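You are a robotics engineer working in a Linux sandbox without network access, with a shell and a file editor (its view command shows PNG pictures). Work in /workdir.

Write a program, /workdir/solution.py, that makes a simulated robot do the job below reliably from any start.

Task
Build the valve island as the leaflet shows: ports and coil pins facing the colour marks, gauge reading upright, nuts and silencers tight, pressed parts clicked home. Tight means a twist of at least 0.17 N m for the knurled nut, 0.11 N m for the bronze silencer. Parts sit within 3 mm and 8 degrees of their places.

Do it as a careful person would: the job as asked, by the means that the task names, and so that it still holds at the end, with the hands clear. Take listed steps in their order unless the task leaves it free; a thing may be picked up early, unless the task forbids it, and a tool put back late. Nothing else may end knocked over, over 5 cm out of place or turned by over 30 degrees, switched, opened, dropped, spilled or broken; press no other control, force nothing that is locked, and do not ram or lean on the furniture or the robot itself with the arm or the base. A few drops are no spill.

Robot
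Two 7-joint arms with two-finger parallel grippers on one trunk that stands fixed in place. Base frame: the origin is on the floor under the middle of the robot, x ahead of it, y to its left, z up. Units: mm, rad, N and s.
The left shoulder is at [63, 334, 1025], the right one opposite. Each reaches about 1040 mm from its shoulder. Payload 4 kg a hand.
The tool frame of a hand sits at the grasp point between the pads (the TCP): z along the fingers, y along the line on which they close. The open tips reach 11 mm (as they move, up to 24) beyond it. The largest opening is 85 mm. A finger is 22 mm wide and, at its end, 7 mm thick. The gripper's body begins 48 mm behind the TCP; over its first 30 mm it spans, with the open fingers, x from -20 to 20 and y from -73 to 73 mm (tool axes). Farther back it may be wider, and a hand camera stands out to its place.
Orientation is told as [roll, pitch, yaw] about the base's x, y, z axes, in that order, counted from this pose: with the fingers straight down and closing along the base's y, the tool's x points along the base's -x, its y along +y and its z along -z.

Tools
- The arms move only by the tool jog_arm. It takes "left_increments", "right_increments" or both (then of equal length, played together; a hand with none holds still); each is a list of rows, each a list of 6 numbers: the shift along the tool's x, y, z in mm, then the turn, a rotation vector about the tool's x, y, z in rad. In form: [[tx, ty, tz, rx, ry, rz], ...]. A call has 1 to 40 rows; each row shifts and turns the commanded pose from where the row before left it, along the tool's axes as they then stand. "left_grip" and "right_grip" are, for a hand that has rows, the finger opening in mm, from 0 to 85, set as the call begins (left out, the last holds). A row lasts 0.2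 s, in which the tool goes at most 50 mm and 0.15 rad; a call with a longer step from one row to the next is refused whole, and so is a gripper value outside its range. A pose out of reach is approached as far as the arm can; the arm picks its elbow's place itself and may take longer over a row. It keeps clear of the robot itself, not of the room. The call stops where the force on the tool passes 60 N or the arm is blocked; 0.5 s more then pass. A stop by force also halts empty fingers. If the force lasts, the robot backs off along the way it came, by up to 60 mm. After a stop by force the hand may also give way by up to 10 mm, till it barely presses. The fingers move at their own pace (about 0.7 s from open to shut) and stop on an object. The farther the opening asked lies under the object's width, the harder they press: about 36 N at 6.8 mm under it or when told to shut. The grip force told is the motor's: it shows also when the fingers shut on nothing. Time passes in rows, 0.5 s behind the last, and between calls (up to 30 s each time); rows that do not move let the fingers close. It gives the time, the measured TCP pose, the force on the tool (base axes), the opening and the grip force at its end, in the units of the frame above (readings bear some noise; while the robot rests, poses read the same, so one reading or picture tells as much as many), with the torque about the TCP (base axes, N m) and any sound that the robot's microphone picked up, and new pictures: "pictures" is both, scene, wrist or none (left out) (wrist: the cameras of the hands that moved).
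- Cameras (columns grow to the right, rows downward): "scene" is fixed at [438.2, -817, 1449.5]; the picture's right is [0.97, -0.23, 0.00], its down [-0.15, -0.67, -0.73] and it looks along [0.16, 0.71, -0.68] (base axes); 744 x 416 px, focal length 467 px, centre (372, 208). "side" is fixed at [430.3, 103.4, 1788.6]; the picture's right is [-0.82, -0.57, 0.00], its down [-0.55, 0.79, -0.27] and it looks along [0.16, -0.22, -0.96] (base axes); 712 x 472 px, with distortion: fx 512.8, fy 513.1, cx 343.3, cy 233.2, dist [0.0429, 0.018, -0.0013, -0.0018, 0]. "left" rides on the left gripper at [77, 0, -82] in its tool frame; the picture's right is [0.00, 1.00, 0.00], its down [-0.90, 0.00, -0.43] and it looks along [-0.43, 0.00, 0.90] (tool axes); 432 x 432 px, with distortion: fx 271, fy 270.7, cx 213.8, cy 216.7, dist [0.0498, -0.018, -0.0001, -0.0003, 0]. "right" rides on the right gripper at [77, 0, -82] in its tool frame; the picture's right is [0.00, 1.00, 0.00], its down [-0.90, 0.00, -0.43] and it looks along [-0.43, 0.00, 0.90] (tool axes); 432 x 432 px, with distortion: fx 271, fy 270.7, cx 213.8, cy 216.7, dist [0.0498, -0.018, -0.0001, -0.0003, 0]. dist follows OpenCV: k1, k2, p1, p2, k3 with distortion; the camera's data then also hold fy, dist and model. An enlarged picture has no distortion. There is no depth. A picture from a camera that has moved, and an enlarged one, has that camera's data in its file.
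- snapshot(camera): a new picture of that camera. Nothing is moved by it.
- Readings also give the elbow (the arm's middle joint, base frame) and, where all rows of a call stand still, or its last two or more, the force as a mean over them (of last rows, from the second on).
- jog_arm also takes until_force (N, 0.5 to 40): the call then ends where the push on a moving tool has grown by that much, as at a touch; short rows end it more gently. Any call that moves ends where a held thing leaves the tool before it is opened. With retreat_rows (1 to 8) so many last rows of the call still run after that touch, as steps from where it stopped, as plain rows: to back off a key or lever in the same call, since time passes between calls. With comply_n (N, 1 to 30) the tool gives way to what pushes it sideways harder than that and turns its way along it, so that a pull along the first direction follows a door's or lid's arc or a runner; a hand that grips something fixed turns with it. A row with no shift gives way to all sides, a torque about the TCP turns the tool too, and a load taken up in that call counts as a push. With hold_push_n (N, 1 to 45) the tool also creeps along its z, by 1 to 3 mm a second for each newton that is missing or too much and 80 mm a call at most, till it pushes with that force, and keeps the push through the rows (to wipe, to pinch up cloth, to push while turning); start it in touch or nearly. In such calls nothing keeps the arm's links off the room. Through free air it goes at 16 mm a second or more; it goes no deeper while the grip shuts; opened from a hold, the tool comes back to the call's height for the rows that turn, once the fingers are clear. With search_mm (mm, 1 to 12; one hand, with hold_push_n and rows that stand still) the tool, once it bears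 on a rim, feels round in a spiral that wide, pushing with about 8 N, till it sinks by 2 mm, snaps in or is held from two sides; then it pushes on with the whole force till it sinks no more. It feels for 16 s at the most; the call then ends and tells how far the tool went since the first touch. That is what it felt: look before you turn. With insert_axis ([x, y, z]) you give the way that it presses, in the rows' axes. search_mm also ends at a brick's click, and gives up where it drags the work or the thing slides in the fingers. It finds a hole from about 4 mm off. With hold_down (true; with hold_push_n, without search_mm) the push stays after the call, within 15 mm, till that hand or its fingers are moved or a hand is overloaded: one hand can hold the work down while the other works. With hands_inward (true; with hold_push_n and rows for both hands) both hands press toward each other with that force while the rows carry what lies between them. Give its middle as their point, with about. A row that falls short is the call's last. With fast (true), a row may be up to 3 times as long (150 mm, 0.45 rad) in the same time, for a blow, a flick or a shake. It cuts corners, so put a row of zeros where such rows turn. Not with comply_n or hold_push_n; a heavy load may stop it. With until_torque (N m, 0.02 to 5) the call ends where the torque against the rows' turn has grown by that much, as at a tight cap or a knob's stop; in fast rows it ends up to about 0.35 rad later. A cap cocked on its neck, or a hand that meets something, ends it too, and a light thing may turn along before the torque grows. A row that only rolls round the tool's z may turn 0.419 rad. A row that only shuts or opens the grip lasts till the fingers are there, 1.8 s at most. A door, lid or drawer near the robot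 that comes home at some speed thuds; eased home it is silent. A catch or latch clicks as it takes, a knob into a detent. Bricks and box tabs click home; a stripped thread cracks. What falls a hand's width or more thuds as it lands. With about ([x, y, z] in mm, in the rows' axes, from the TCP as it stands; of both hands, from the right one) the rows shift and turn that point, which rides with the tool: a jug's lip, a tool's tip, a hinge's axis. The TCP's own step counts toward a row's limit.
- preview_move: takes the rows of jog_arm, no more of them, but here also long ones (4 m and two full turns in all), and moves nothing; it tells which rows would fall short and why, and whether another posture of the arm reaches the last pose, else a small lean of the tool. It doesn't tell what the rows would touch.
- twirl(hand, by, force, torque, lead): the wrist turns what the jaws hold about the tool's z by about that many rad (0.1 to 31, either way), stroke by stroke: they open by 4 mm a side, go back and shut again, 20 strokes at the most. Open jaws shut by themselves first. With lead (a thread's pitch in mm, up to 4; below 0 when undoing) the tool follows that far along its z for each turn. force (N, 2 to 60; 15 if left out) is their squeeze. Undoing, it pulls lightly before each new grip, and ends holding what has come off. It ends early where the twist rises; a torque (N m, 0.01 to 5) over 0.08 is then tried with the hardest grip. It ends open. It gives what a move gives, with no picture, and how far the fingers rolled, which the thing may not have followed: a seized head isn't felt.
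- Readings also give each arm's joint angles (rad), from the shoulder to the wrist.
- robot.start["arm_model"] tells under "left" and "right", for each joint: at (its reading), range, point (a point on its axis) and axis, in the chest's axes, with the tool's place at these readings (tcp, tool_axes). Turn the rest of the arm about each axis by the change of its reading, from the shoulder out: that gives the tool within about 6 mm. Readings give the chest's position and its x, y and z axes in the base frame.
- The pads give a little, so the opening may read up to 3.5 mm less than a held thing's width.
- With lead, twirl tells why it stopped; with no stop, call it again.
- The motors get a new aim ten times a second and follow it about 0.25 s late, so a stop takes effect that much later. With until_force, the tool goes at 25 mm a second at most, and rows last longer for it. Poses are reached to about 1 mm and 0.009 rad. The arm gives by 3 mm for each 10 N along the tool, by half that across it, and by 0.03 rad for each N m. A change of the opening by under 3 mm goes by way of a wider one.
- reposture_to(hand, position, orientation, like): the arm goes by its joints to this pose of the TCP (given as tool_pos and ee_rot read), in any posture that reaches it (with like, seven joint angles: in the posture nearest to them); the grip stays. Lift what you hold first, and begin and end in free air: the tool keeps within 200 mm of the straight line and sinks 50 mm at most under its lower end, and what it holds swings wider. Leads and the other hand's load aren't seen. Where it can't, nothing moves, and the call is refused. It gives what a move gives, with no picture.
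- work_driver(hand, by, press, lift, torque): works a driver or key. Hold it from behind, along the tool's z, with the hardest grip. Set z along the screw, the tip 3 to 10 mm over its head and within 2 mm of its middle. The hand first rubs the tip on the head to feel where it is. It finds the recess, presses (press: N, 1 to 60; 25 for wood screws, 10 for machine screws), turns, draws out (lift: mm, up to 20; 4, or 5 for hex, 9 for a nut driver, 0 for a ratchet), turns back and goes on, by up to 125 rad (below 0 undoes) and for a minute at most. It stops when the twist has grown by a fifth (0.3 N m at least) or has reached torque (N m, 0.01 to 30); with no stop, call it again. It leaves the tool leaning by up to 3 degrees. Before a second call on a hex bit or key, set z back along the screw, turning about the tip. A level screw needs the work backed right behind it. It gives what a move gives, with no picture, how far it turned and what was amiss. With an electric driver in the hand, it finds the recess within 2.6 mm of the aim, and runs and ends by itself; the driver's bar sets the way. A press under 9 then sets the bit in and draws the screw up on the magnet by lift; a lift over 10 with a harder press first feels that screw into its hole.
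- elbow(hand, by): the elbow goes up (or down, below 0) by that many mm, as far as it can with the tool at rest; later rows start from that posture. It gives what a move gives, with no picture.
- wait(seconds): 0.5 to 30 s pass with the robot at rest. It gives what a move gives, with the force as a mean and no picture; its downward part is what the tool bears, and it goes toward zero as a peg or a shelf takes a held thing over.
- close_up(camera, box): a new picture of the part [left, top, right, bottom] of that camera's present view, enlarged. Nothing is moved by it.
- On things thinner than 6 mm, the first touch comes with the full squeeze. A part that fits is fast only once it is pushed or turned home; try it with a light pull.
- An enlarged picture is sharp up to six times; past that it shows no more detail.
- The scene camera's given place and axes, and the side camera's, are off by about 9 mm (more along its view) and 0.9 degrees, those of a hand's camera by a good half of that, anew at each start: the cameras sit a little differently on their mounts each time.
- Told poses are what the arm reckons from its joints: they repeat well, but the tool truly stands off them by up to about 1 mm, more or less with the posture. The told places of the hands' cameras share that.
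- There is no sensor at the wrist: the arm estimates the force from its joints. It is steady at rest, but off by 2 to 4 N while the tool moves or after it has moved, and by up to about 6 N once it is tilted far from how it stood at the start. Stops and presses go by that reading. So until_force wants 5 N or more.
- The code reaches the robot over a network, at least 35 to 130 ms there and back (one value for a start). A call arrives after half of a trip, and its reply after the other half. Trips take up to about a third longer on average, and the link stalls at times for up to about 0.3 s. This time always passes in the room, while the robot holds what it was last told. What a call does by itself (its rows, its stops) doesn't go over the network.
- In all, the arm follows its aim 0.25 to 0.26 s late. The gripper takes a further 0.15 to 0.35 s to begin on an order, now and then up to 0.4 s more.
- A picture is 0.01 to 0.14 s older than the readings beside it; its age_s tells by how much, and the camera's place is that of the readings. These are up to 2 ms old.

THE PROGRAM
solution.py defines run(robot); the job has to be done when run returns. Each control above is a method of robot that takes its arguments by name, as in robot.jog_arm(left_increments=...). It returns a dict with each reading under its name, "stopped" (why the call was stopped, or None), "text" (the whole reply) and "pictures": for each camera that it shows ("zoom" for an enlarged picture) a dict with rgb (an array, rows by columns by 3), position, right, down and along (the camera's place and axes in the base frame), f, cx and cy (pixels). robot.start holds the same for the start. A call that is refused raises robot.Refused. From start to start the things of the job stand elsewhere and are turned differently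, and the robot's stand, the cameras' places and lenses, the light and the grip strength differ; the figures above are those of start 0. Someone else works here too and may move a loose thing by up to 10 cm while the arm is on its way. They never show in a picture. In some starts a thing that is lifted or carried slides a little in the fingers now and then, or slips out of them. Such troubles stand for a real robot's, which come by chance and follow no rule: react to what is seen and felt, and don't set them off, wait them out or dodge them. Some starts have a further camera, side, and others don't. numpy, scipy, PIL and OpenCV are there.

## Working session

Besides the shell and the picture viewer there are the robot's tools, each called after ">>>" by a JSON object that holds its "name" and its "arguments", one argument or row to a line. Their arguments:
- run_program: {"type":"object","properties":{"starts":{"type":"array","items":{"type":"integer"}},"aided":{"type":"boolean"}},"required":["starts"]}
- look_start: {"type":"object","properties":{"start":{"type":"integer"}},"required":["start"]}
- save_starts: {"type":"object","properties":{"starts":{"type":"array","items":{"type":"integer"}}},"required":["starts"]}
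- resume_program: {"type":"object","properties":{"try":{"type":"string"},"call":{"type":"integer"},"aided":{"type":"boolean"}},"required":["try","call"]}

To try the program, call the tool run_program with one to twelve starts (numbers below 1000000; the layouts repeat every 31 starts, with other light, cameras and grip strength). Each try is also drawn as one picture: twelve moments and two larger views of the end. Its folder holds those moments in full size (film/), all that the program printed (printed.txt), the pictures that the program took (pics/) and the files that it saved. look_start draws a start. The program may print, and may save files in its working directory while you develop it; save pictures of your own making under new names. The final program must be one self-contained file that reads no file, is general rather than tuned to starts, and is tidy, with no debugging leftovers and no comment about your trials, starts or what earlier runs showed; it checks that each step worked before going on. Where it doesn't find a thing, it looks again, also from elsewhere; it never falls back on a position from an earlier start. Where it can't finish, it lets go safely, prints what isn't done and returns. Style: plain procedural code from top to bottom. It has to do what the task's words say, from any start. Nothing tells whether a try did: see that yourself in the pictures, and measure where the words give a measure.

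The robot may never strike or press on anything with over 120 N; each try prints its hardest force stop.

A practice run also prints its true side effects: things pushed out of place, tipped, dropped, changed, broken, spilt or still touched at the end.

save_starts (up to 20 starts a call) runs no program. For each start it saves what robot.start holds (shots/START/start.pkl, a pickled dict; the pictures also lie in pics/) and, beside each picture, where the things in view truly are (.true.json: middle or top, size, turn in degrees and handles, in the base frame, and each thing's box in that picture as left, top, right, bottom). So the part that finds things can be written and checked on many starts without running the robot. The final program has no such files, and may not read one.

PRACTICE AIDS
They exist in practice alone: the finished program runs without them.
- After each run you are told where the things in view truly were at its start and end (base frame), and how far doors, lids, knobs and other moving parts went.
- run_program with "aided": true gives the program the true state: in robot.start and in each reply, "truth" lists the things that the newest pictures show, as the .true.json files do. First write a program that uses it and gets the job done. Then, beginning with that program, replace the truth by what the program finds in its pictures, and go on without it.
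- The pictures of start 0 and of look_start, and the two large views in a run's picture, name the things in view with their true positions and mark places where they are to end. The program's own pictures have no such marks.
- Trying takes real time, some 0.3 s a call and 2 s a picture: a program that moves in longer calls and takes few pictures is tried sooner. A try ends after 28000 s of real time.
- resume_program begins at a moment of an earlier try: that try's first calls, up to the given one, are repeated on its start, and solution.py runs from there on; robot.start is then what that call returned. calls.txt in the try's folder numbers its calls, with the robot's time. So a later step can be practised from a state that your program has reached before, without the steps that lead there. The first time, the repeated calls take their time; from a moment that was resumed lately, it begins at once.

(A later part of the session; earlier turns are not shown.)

```bash
cd /workdir && ls && wc -l src/*.py && cat mk.sh
```

```text
__pycache__
dev
good_019_dev.py
mk.sh
pics
runs
shots
solution.py
solution_036.py
src
src_019
src_021
src_028
src_034
src_036
src_041
src_058
start0
t.py
    20 src/00_head.py
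   102 src/10_geometry.py
   139 src/20_models.py
   180 src/30_arms.py
    64 src/40_pictures.py
    74 src/42_edges.py
    70 src/45_manifold.py
   324 src/50_finding.py
   459 src/60_planning.py
   184 src/70_looking.py
   434 src/80_handling.py
   179 src/90_job.py
  2229 total
#!/bin/bash
cd /workdir
python3 - "$@" <<'PY'
import sys,glob,re
src='\n\n\n'.join(open(f).read().strip('\n') for f in sorted(glob.glob('src/*.py')))+'\n'
open('dev/lib.py','w').write(src)
if len(sys.argv)>1:
    src+=''.join('\n\n'+open(f).read() for f in ['dev/hooks.py']+sys.argv[1:])
else:
    src=re.sub(r'^ +note\(.*\n','',src,flags=re.M).replace('def note(*a): pass\n\n\n','')
open('solution.py','w').write(src)
PY
python3 -m py_compile solution.py
```

```bash
cd /workdir && cat src/90_job.py
```

```text
# ---------------------------------------------------------------- the job

def loose(kind):
    return [part for part in parts_of(kind) if not part["fitted"]]


def loose_near(kind, spot):
    near = [part for part in loose(kind) if norm(centre_of(part) - spot) < 40]
    return min(near, key=lambda part: norm(centre_of(part) - spot), default=None)


def choose_part(kind, goal):
    """The loose part of a kind that is easiest to bring to the goal."""
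    def effort(part):
        legs = plan_legs(part, goal, thorough=False)
        return (legs[0]["cost"] if legs else 20) + 8 * part.get("misses", 0) + 10 * (part["score"] < SURE_SCORE)

    return loose(kind)[0] if len(loose(kind)) == 1 else min(loose(kind), key=effort)


def in_danger_from(part):
    """A top-heavy part that stands so close to this one that it would topple when this one is lifted."""
    points, above = apply(part["pose"], cloud_of(part["kind"])), centre_of(part) + [0, 0, 1000]
    overlap = 1 if tilt_of(part["pose"]) < 10 else -2
    return next((other for other in world["parts"] if other is not part and not other["fitted"]
                 and is_top_heavy(other) and hidden(points, above, solids_of(other), overlap).any()), None)


def fetch(part, goal, direct=True):
    """Looks closely at a loose part and picks it up. Gives the plan that it followed, or None."""
    kind, spot, way_up, misses = part["kind"], centre_of(part), part["pose"][:3, 2], part.get("misses", 0)
    legs = plan_legs(part, goal, thorough=False)
    hand = legs[0]["hand"] if legs else HANDS[int(spot[1] < 0)]
    heading = heading_of(legs[0]["from"]) if legs else bearing(hand, spot)
    take_stock(look_at(hand, spot, heading + (0, 40, -40)[misses % 3], own=part))
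    spot = centre_of(loose_near(kind, spot) or part)
    take_stock(photograph(hand, spot, 70), anew=spot)
    part = loose_near(kind, spot)
    if part is None:
        return None
    if kind in TURNED_OVER and part["pose"][:3, 2] @ way_up < -0.5:
        part["pose"] = part["pose"] @ TURNED_OVER[kind]
    part["misses"] = misses + 1
    if direct and misses < 3 and in_danger_from(part):
        stand_in_open(in_danger_from(part))
        return None
    skipped = 2 * max(misses - 1, 0)
    legs = easiest(plan_legs(part, goal, direct=direct), 15 + skipped)
    if misses < 2 and legs and legs[0]["cost"] > 22 and awkwardness(part, np.eye(4)) > 20 and nudge(part, 10):
        return None
    for leg in (legs[skipped:] + legs[:skipped])[:15]:
        hand = leg["hand"]
        make_room_for(hand)
        if can_reach(hand, leg["course"]):
            note("leg", kind, leg, part)
            return leg if pick_up(part, leg) else None
    nudge(part)
    return None


def clear_hand():
    """Stands a part that is still held on the bench; looks for one that has slipped out."""
    load = world["load"]
    hand, kind = load["hand"], load["kind"]
    if reading(hand, "width") > 4:
        map_terrain()
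        spot = min(free_spots(), key=lambda spot: norm(spot - tool_pose(hand)[:2, 3]))
        # A part that has slid to another width may hang much lower.
        sag = 0 if holds(hand, load["grasp"]) else 60
        load["held"] = inv(shift(z=-sag) @ load_pose()) @ tool_pose(hand)
        load["grasp"] = {**load["grasp"], "width": float(reading(hand, "width"))}
        rests = attitudes(kind, True) + [rest for rest in attitudes(kind, False) if tilt_of(rest) > 80]
        rest = max((rest @ spin for rest in rests for spin in symmetries(kind, FINGERS_DOWN)),
                   key=lambda rest: np.sum(rest[:3, :3] * load_pose()[:3, :3]))
        put_down(settled(kind, shift(*spot) @ rest, BENCH_HEIGHT), load["grasp"]["width"] + 14, sag + 8)
    if world["load"] and reading(hand, "width") > 4:
        raise RuntimeError(f"the {kind} could not be carried on")
    if world["load"]:
        world["load"] = None
        below = np.r_[apply(tool_pose(hand), [0, 0, 15])[:2], BENCH_HEIGHT + 15]
        move(hand, raised(hand, max(900 - tool_pose(hand)[2, 3], 0)), within=25)
        take_stock(look_at(hand, below, bearing(hand, below), 280))


def stand_in_open(part):
    """Takes a loose part to a free place on the bench."""
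    leg = fetch(part, world["bench"] @ shift(*dict(STEPS)[part["kind"]]), direct=False)
    if leg:
        put_down(leg["end"], leg["release"])
    if world["load"]:
        clear_hand()


def gets_hemmed_in(part):
    """Whether the parts that are fitted before it would leave the hand much less room to take it."""
    if abs(apply(inv(world["bench"]), centre_of(part))[0]) > 130:
        return False
    last = max(index for index, (kind, _) in enumerate(STEPS) if kind == part["kind"])
    costs = []
    for steps in (STEPS[:last], []):
        map_terrain(parts=[{"kind": kind, "pose": world["bench"] @ shift(*place)} for kind, place in steps])
        costs.append(stances(part["kind"], part["pose"])["cost"].min())
        if costs[0] < 7:
            return False
    return costs[0] > costs[1] + 3


def bring_forward():
    """Stands such parts in the open as the growing island would put out of reach."""
    for _ in range(6):
        part = next(filter(gets_hemmed_in, world["parts"]), None)
        if part is None:
            break
        stand_in_open(part)
    map_terrain()


def do_step(kind, place):
    """Brings one part to its place and fits it, trying anew after any mishap."""
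    goal, searches = world["bench"] @ shift(*place), 0
    for _ in range(16):
        while not loose(kind):
            if searches == 3:
                raise RuntimeError(f"no loose {kind} was found")
            searches += 1
            search_bench(kind)
        leg = fetch(choose_part(kind, goal), goal)
        if leg is None:
            continue
        if not leg["last"]:
            put_down(leg["end"], leg["release"])
        elif fit_load(place, leg["release"]):
            return
        if world["load"]:
            clear_hand()
    raise RuntimeError(f"the {kind} could not be fitted")


def inspect():
    """Looks the finished island over once more, and notes the parts that are not at their places."""
    for hand, y in (("left", 81), ("left", -27), ("right", -170)):
        manifold = world["manifold"][hand]
        picture = look_at(hand, apply(manifold, [0, y, 30]), 0, 200, 100)
        for part in world["parts"]:
            if part["fitted"] and abs(part["place"][1] - y) < 65:
                if not sits_right(picture, part["kind"], manifold @ shift(*part["place"]), part)[1]:
                    world["faults"].append(f"a {part['kind']} was not seen to sit right")


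def withdraw():
    """Stands on the bench whatever is still held, and takes both hands clear."""
    for action in [clear_hand] * bool(world["load"]) + [lambda: park("left"), lambda: park("right")]:
        try:
            action()
        except Exception as trouble:
            print(f"While withdrawing: {trouble}.")


def run(robot):
    world.clear()
    world.update({"robot": robot, "reading": robot.start, "lens": robot.start["pictures"],
                  "arms": robot.start["arm_model"], "mount error": {hand: np.eye(4) for hand in HANDS},
                  "manifold": {}, "parts": [], "load": None, "searches": 0, "clicked": False, "faults": []})
    steps = list(STEPS)
    try:
        get_bearings()
        bring_forward()
        while steps:
            do_step(*steps[0])
            steps.pop(0)
            if "sprung" in world:
                press_back()
        inspect()
    except Exception as trouble:
        world["faults"].append(str(trouble))
    if steps:
        world["faults"].append("still to be fitted: " + ", ".join(kind for kind, _ in steps))
    withdraw()
    print("Not done: " + "; ".join(world["faults"]) + "." if world["faults"] else "The valve island is built.")
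```

```bash
cd /workdir && cat src/80_handling.py
```

```text
# ---------------------------------------------------------------- taking and carrying

def feel_way(hand, poses, force, mm=3.0):
    """Moves slowly through the poses, till the push on the tool grows by a force."""
    return jog(hand, rows_through(hand, poses, mm) + still(1), until_force=force)


def raised(hand, mm):
    return shift(z=mm) @ tool_pose(hand)


def holds(hand, grasp):
    return abs(reading(hand, "width") - grasp["width"]) < 3.5


def let_go(hand, opening, rise):
    set_fingers(hand, opening)
    world["load"] = None
    move(hand, raised(hand, rise), within=25)


def confirm(hand, part):
    """A last look at a part from just above it. Gives how far its pose was off, or None if the plan won't do."""
    kind, middle = part["kind"], centre_of(part)
    picture = photograph(hand, middle, 55)
    screens = picture["fingers"] + screens_near(middle, part)
    spin = 0 if kind in ROUND and abs(part["pose"][2, 2]) > 0.99 else 8
    play = [5] * 6 if part["propped"] else [5, 5, 3 * may_stand_in_hole(kind, part["pose"]), 0, 0, spin]
    pose, edges, share = fit_edges(picture, SOLIDS[kind], part["pose"], screens, shift(*middle), play)
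    correction = pose @ inv(part["pose"])
    note("confirm", kind, edges, share, apply(correction, middle) - middle)
    if share < 0.3:
        return np.eye(4)
    if kind in TURNED_OVER and spin:
        other = fit_edges(picture, SOLIDS[kind], pose @ TURNED_OVER[kind], screens, shift(*middle), play)
        note("way up", edges - other[1])
        if other[1] > max(edges + 0.01, 0.4):
            part["pose"] = other[0]
            return None
    return correction if edges > 0.36 and norm(apply(correction, middle) - middle) < 5 else None


def pick_up(part, leg):
    """Takes a loose part as planned. Tells whether it is in the hand."""
    hand, kind = leg["hand"], part["kind"]
    above = corners_of(solids_of(part))[:, 2].max() - apply(leg["from"], [0, 0, 24])[2] + 18
    map_terrain()
    if not travel(hand, shift(z=above) @ leg["from"], leg["opening"]):
        return False
    correction = confirm(hand, part)
    if correction is None:
        return False
    part["pose"], tool = correction @ part["pose"], correction @ leg["from"]
    for _ in range(2):
        feel_way(hand, [shift(z=max(tool_pose(hand)[2, 3] - tool[2, 3] - 3, 0)) @ tool, tool], 10, 5.0)
        if error_to(hand, tool)[0] < 2.5:
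            set_fingers(hand, 0)
            if holds(hand, leg["grasp"]):
                forget(part)
                held = inv(leg["end"]) @ leg["to"] @ twist(untwist(inv(tool) @ tool_pose(hand)) * [1, 0, 1, 0, 1, 0])
                world["load"] = {"hand": hand, "kind": kind, "grasp": leg["grasp"], "held": held}
                return True
            break
    let_go(hand, leg["opening"], above)
    return False


def nudge(part, dearest=np.inf):
    """Pushes a part that is hard to grip toward more room, or drags it there. Tells whether there was a way."""
    for plan in easiest([plan for plan in plan_nudges(part) if plan["cost"] < dearest], 8):
        hand, (above, start, end) = plan["hand"], plan["course"]
        make_room_for(hand)
        if can_reach(hand, plan["course"]):
            note("nudge", plan["drags"], plan["cost"], plan["push"][:2, 3], start[:3, 2])
            map_terrain()
            if travel(hand, above, 0):
                if plan["drags"]:
                    feel_way(hand, [shift(z=-10) @ start], 5)
                    start, end = raised(hand, -10), plan["push"] @ raised(hand, -10)
                feel_way(hand, [start, end], 28 if plan["drags"] else 10, 5.0)
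                if error_to(hand, end)[0] < 15:
                    part["pose"] = plan["push"] @ part["pose"]
                back = shift(*-4 * unit(plan["push"][:3, 3])) @ tool_pose(hand)
                move(hand, back, shift(z=50) @ back, mm=15, within=25)
            return True
    return False


def load_pose():
    return tool_pose(world["load"]["hand"]) @ inv(world["load"]["held"])


def load_cloud():
    """Points on the held part, in the tool's frame."""
    return apply(inv(world["load"]["held"]), cloud_of(world["load"]["kind"]))


def carry(pose):
    """Carries the held part to a pose, or back if the arm can't get there. Tells whether it is there and held."""
    load = world["load"]
    hand = load["hand"]
    map_terrain()
    way = route(hand, tool_pose(hand), pose @ load["held"], float(reading(hand, "width")), load_cloud())
    there = move(hand, *way, mm=30)
    if not there and reading(hand, "width") > 4:
        reached = np.argmin([sum(error_to(hand, stop)) for stop in way])
        move(hand, *way[reached::-1], mm=30)
    return there and holds(hand, load["grasp"])


def sight_load(picture):
    """Finds how the part now sits between the fingers. Tells whether it was made out."""
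    load = world["load"]
    kind, pose = load["kind"], load_pose()
    frame = picture["tool"] @ inv(load["grasp"]["tool"]) @ load["grasp"]["axes"]
    frame[:3, 3] = apply(picture["tool"], [0, 0, 12])
    spin = 4 if load["grasp"]["width"] < 10 else 0.5

    def fitted(solids, slide, reaches=(3.0, 1.5, 0.8)):
        slid = slide is not None
        guess = frame @ slide @ inv(frame) @ pose if slid else pose
        play = [3, 0.6, 1.2, 0.5, 4, spin] if slid else [3, 0.6, 0.7, 0.4, 0.6, spin]
        seen, edges, _ = fit_edges(picture, solids, guess, picture["fingers"], frame, play, reaches, FAINT_EDGE / 3)
        doubt = 0.05 * slid + norm(untwist(inv(frame) @ seen @ inv(pose) @ frame) * [0.016, 0, 0.006, 0, 0.25, 0])
        return {"pose": seen, "edges": edges, "doubt": doubt, "merit": edges - doubt}

    shapes = CLOSE_SHAPES.get(kind, [SOLIDS[kind]])
    fits = [fitted(solids, None, reaches) for solids in shapes for reaches in ((3.0, 1.5, 0.8), (1.0, 0.8))]
    best = max(fits, key=lambda fit: fit["merit"])
    if best["edges"] < 0.7 or best["doubt"] > 0.02:
        # It may have sagged, or have been pushed up by a touch.
        slides = [(solids, shift(x, 0, z) @ turn("y", angle)) for solids in shapes for x in (-6, 0, 6)
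                  for z in [0, -5, -10] + [5] * ("free force" in load) for angle in (-24, -12, 0, 12, 24)]
        slides.sort(key=lambda slide: -fitted(*slide, (3.0,))["merit"])
        best = max([best] + [fitted(*slide) for slide in slides[:10]], key=lambda fit: fit["merit"])
    note("in hand", kind, best["edges"], *np.split(untwist(inv(frame) @ best["pose"] @ inv(pose) @ frame) * [1, 1, 1, 57, 57, 57], 2))
    if best["edges"] < 0.33:
        return False
    load["held"] = inv(best["pose"]) @ picture["tool"]
    return True


def ease_off(hand, free_force):
    """Backs up till the tool no longer presses down."""
    for _ in range(4):
        push = reading(hand, "contact_force")[2] - free_force
        if push < 5:
            break
        jog(hand, rows_through(hand, [raised(hand, 0.35 * push)], 3.0) + still(1))


def put_down(pose, opening, farther=2.0):
    """Stands the held part on the bench, feeling for it down to some way under the pose."""
    load = world["load"]
    hand, kind = load["hand"], load["kind"]
    if not carry(shift(z=25) @ pose):
        return
    sight_load(photograph(hand, apply(tool_pose(hand), [0, 0, 15]), 55))
    move(hand, shift(z=12) @ pose @ load["held"])
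    free_force = reading(hand, "contact_force")[2]
    feel_way(hand, [shift(z=-farther) @ pose @ load["held"]], 6, 2.0)
    ease_off(hand, free_force)
    add_part(kind, settled(kind, pose, BENCH_HEIGHT), False)
    let_go(hand, opening, 70)


def add_part(kind, pose, fitted):
    part = {"kind": kind, "pose": pose, "level": level_of(kind, pose), "propped": False,
            "score": 1.0 if fitted else SURE_SCORE, "share": 0.7, "range": 400.0, "fitted": fitted}
    world["parts"].append(part)
    return part


# ---------------------------------------------------------------- fitting

def sight_manifold(picture, hand, place):
    """The manifold's pose as the arm reckons it in its present posture, from what shows round a place."""
    manifold = world["manifold"][hand]
    fitted = [part for part in world["parts"] if part["fitted"]]
    solids = [body for body in LANDMARKS if norm(body["corners"][0, :2] - place[:2]) < 85]
    for part in fitted:
        if norm(np.subtract(part["place"], place)[:2]) < 85:
            solids += [moved(body, part["place"]) for body in SOLIDS[part["kind"]]]
    screens = picture["fingers"] + placed(SOLIDS[world["load"]["kind"]], load_pose())
    pose, edges, _ = fit_edges(picture, solids, manifold, screens, manifold @ shift(*place),
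                               [1.5, 1.5, 0.4, 0, 0, 0.2], (2.5, 1.5, 0.8))
    note("manifold", edges, _, apply(pose, place) - apply(manifold, place))
    return pose if edges > 0.35 else manifold


def is_caught(hand):
    """Whether the held part stays where it is under a pull that is too light to unseat a valve."""
    free_force = world["load"]["free force"]
    ease_off(hand, free_force)
    before = tool_pose(hand)[2, 3]
    for _ in range(7):
        jog(hand, rows_through(hand, [raised(hand, 2)]) + still(1))
        note("pull", tool_pose(hand)[2, 3] - before, reading(hand, "contact_force")[2] - free_force)
        if tool_pose(hand)[2, 3] > before + 4.5:
            return False
        if reading(hand, "contact_force")[2] < free_force - 5:
            break
    jog(hand, rows_through(hand, [raised(hand, -6)], 3.0) + still(1))
    return True


def lead_in(place):
    """Sets the held part on its pins, stem or port. Gives its goal as the arm reckons it, or None."""
    load = world["load"]
    hand, kind = load["hand"], load["kind"]
    rim, entered = ENTRY[kind.split()[-1]]
    goal = world["manifold"][hand] @ shift(*place)

    def height():
        return load_pose()[2, 3] - goal[2, 3]

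    for _ in range(3):
        aside = apply(turn("z", heading_of(goal @ load["held"])), [-20, 0, 0])
        hover = shift(*aside[:2], rim + 18) @ goal
        map_terrain()
        points = np.vstack([hand_cloud(round(load["grasp"]["width"]))[0], load_cloud()])
        hover = shift(z=max(depth_in_terrain((hover @ load["held"])[None], points, 2)[0] + 5, 0)) @ hover
        if not carry(hover):
            return None
        picture = photograph(hand, apply(tool_pose(hand), [0, 0, 25]), 68)
        if not sight_load(picture):
            return None
        if kind == "gauge":
            load["held"] = inv(read_needle(picture, load_pose())) @ picture["tool"]
        goal = sight_manifold(picture, hand, place) @ shift(*place)
        if not has_room(goal @ load["held"], load["grasp"]["width"]):
            return None
        if not move(hand, *(shift(z=z) @ goal @ load["held"] for z in (height(), rim + 5)), mm=20, within=0.7):
            return None
        load["free force"], world["clicked"] = reading(hand, "contact_force")[2], False
        note("above", untwist(inv(goal) @ load_pose()))
        feel_way(hand, [raised(hand, -rim - 8)], 6)
        note("touch", untwist(inv(goal) @ load_pose()))
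        if height() > entered and holds(hand, load["grasp"]) and not world["clicked"]:
            jog(hand, still(3), hold_push_n=8, search_mm=3, insert_axis=(-tool_pose(hand)[2, :3]).tolist())
            note("search", untwist(inv(goal) @ load_pose()))
        if not holds(hand, load["grasp"]):
            return None
        if kind == "nut" and height() < 3.5:
            # A nut that slides down past the thread's start is upside down.
            load["held"] = TURNED_OVER[kind] @ load["held"]
            move(hand, raised(hand, rim + 15), mm=5, within=25)
            return None
        if height() < entered or world["clicked"] or is_caught(hand):
            return goal
    return None


def bear_down(hand, lowest, free_force):
    """Presses down step by step till a click is heard, the push is hard or the tool is down at a height."""
    for _ in range(8):
        if world["clicked"] or tool_pose(hand)[2, 3] < lowest or reading(hand, "contact_force")[2] > free_force + 32:
            break
        jog(hand, rows_through(hand, [raised(hand, -5)], 2.5) + still(1))
    note("bear", world["clicked"], tool_pose(hand)[2, 3] - lowest, reading(hand, "contact_force")[2] - free_force)
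    ease_off(hand, free_force)


def best_way(tools, costs, present, rise):
    """The hand that best reaches one of several ways through poses, and the index of that way."""
    costs = np.array([costs + strain(hand, tools, rise).sum(0) + 3 * (hand != present) for hand in HANDS])
    hand, index = np.unravel_index(costs.argmin(), costs.shape)
    return HANDS[hand], index


def press_from_above(hand, stack):
    """Presses with shut fingers on the top of a stack of parts, till the lowest clicks home."""
    corners = corners_of([body for part in stack for body in solids_of(part)])
    top = corners[corners[:, 2] > corners[:, 2].max() - 0.5].mean(0)
    choices = [(heading, lean) for heading in range(-90, 91, 15) for lean in (8, 16, 24)]
    tools = np.array([aimed(top, heading, lean) @ shift(9, 0, -fingertip(0)) for heading, lean in choices])
    map_terrain(parts=[part for part in world["parts"] if not any(part is other for other in stack)])
    hand, index = best_way(tools[None], np.minimum(crowding(tools, 0), 20) + np.array(choices)[:, 1] / 10, hand, 30)
    map_terrain(parts=world["parts"] + [{**part, "pose": shift(z=12) @ part["pose"]} for part in stack])
    make_room_for(hand)
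    set_fingers(hand, 0)
    world["clicked"] = False
    if travel(hand, shift(z=25) @ tools[index]):
        free_force = reading(hand, "contact_force")[2]
        feel_way(hand, [shift(z=-2) @ tools[index]], 6)
        bear_down(hand, tools[index][2, 3] - 5, free_force)
        move(hand, raised(hand, 40), mm=15, within=25)


def press_home(goal, opening):
    """Presses the held part till it clicks: in the grip, or else from above with shut fingers."""
    load = world["load"]
    hand = load["hand"]
    bear_down(hand, (goal @ load["held"])[2, 3] - 2, load["free force"])
    let_go(hand, opening, 80)
    if not world["clicked"]:
        press_from_above(hand, [{"kind": load["kind"], "pose": goal}])


def press_back():
    """Presses home anew what was heard to spring from its seat near the hand."""
    hand, spot = world.pop("sprung")
    fitted = [part for part in world["parts"] if part["fitted"]]
    pressed = [part for part in fitted if part["kind"] not in (*THREADS, "coil")]
    for part in sorted(pressed, key=lambda part: norm(part["pose"][:2, 3] - spot[:2]))[:3]:
        press_from_above(hand, [other for other in fitted if norm(np.subtract(other["place"], part["place"])[:2]) < 12])
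        if world["clicked"]:
            return
    world["faults"].append("a part sprang from its seat and did not click home again")


def wrench_pose(seat, thread, heading, height, x=0.0, y=0.0):
    """The tool round a screwed part, with its fingertips at one of the thread's heights."""
    tips = aimed([3 + x, y, thread[height]], 0, thread["lean"])
    return seat @ turn("z", heading) @ tips @ shift(z=-fingertip(24))


def roll_down(hand, seat, thread, heading, rounds):
    """Spins a part down its thread: each pad in turn strokes past it, as a thumb and a finger would."""
    middle = wrench_pose(seat, thread, heading, "rolling")
    move(hand, middle, mm=10, within=1.0)
    lap = [wrench_pose(seat, thread, heading, "rolling", side * x, -4 * side) for side in (1, -1) for x in (-12, 12)]
    for done in range(0, rounds, 8):
        rows = rows_of([middle, *lap * min(rounds - done, 8), middle])
        jog(hand, still(2) + rows + still(1), thread["opening"])
    set_fingers(hand, 33)


def tighten_once(hand, seat, thread, heading):
    """One stroke with the hardest grip. Gives the twists that the part stood fast against.

    Once it no longer turns along, its corners force the pads apart. The twist is then at its
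    height, and is read as what the arm is relieved of on letting go.
    """
    poses = [wrench_pose(seat, thread, heading - angle, "tightening", 1) for angle in range(-STROKE, STROKE + 1, 6)]
    move(hand, poses[0], within=1.0)
    set_fingers(hand, 0)
    least, twists = reading(hand, "width"), []
    for row in rows_of(poses):
        least = min(least, reading(hand, "width"))
        if least < 15 or jog(hand, [row] + still(1))["stopped"]:
            break
        if reading(hand, "width") > least + 0.55:
            loaded = moment_about(hand, seat)
            note("climb", float(least), float(reading(hand, "width")))
            set_fingers(hand, 33)
            twists.append(loaded - moment_about(hand, seat))
            note("twist", twists[-1])
            if twists[-1] > 1.2 * thread["twist"]:
                return twists
            set_fingers(hand, 0)
            least = reading(hand, "width")
    set_fingers(hand, 33)
    return twists


def moment_about(hand, seat):
    arm = tool_pose(hand)[:3, 3] - seat[:3, 3]
    return reading(hand, "moment")[2] + np.cross(arm / 1000, reading(hand, "contact_force"))[2]


def screw_home(hand, thread, seat):
    """Spins a started part down its thread and tightens it. Gives the twist that it stood."""
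    headings = np.arange(-90, 91, 10)
    sweeps = np.array([[wrench_pose(seat, thread, heading + angle, "tightening") for heading in headings]
                       for angle in (-STROKE, 0, STROKE)])
    costs = sum(np.minimum(crowding(poses, 33), 20) for poses in sweeps) + (headings / thread["heading"]) ** 4
    worker, index = best_way(sweeps, costs, hand, 0)
    hand, heading, seat = worker, headings[index], world["manifold"][worker] @ inv(world["manifold"][hand]) @ seat
    ready = wrench_pose(seat, thread, heading, "rolling")
    make_room_for(hand)
    if not (can_reach(hand, [shift(z=35) @ ready, ready]) and travel(hand, shift(z=35) @ ready, 33)
            and move(hand, ready, mm=20)):
        raise RuntimeError("the fingers could not get round a part to screw it down")
    twists, latest = [], []
    for rounds in (thread["rounds"], 3, 3, 3, 0, 6, 0, 12, 0):
        if rounds and not latest:
            roll_down(hand, seat, thread, heading, rounds)
        latest = tighten_once(hand, seat, thread, heading)
        twists += latest
        if max(twists, default=0) > 1.2 * thread["twist"] or len(twists) > 5:
            break
    move(hand, raised(hand, 50))
    return max(twists, default=0)


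def start_thread(hand, seat):
    """Turns the held part into its thread and lets go of it."""
    start = tool_pose(hand)
    jog(hand, rows_of([seat @ turn("z", -angle) @ inv(seat) @ start for angle in np.linspace(0, FIRST_TURN, 7)]))
    ease_off(hand, world["load"]["free force"])
    let_go(hand, 33, 30)


def sits_right(picture, kind, goal, own=None):
    """A part's pose near its goal, or None if it isn't there; and whether that is close enough."""
    middle = apply(goal, middle_of(kind))
    spin = 0 if kind in ROUND else 5
    pose, edges, _ = fit_edges(picture, SOLIDS[kind], goal, picture["fingers"] + screens_near(middle, own),
                               shift(*middle), [2, 2, 1, 1, 1, spin], (3.0, 2.0, 1.0))
    pose = read_needle(picture, pose) if kind == "gauge" else pose
    error = untwist(inv(goal) @ pose)
    note("sits", kind, edges, error[:3], np.degrees(error[3:]))
    return (pose, norm(error[:3]) < 3 and np.degrees(norm(error[3:])) < 6) if edges > 0.35 else (None, False)


def fit_load(place, opening):
    """Fits the held part at its place, lets go and looks at it. Tells whether it is on the island."""
    hand, kind = world["load"]["hand"], world["load"]["kind"]
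    goal = lead_in(place)
    if goal is None:
        return False
    if kind in THREADS:
        start_thread(hand, goal)
        fast = screw_home(hand, THREADS[kind], goal) >= THREADS[kind]["twist"]
    elif kind == "coil":
        fast = False
        ease_off(hand, world["load"]["free force"])
        let_go(hand, opening, 50)
    else:
        press_home(goal, opening)
        fast = world["clicked"]
    hand = working_hand()
    picture = look_at(hand, apply(goal, middle_of(kind)), heading_of(tool_pose(hand)), 180, 55)
    pose, right = sits_right(picture, kind, goal)
    if pose is None and not fast:
        return False
    if kind in THREADS and not fast:
        world["faults"].append(f"a {kind} did not stand the twist asked for")
    elif not (right if kind == "coil" else fast):
        add_part(kind, pose, False)
        return False
    add_part(kind, world["bench"] @ shift(*place), True)["place"] = place
    return True
```

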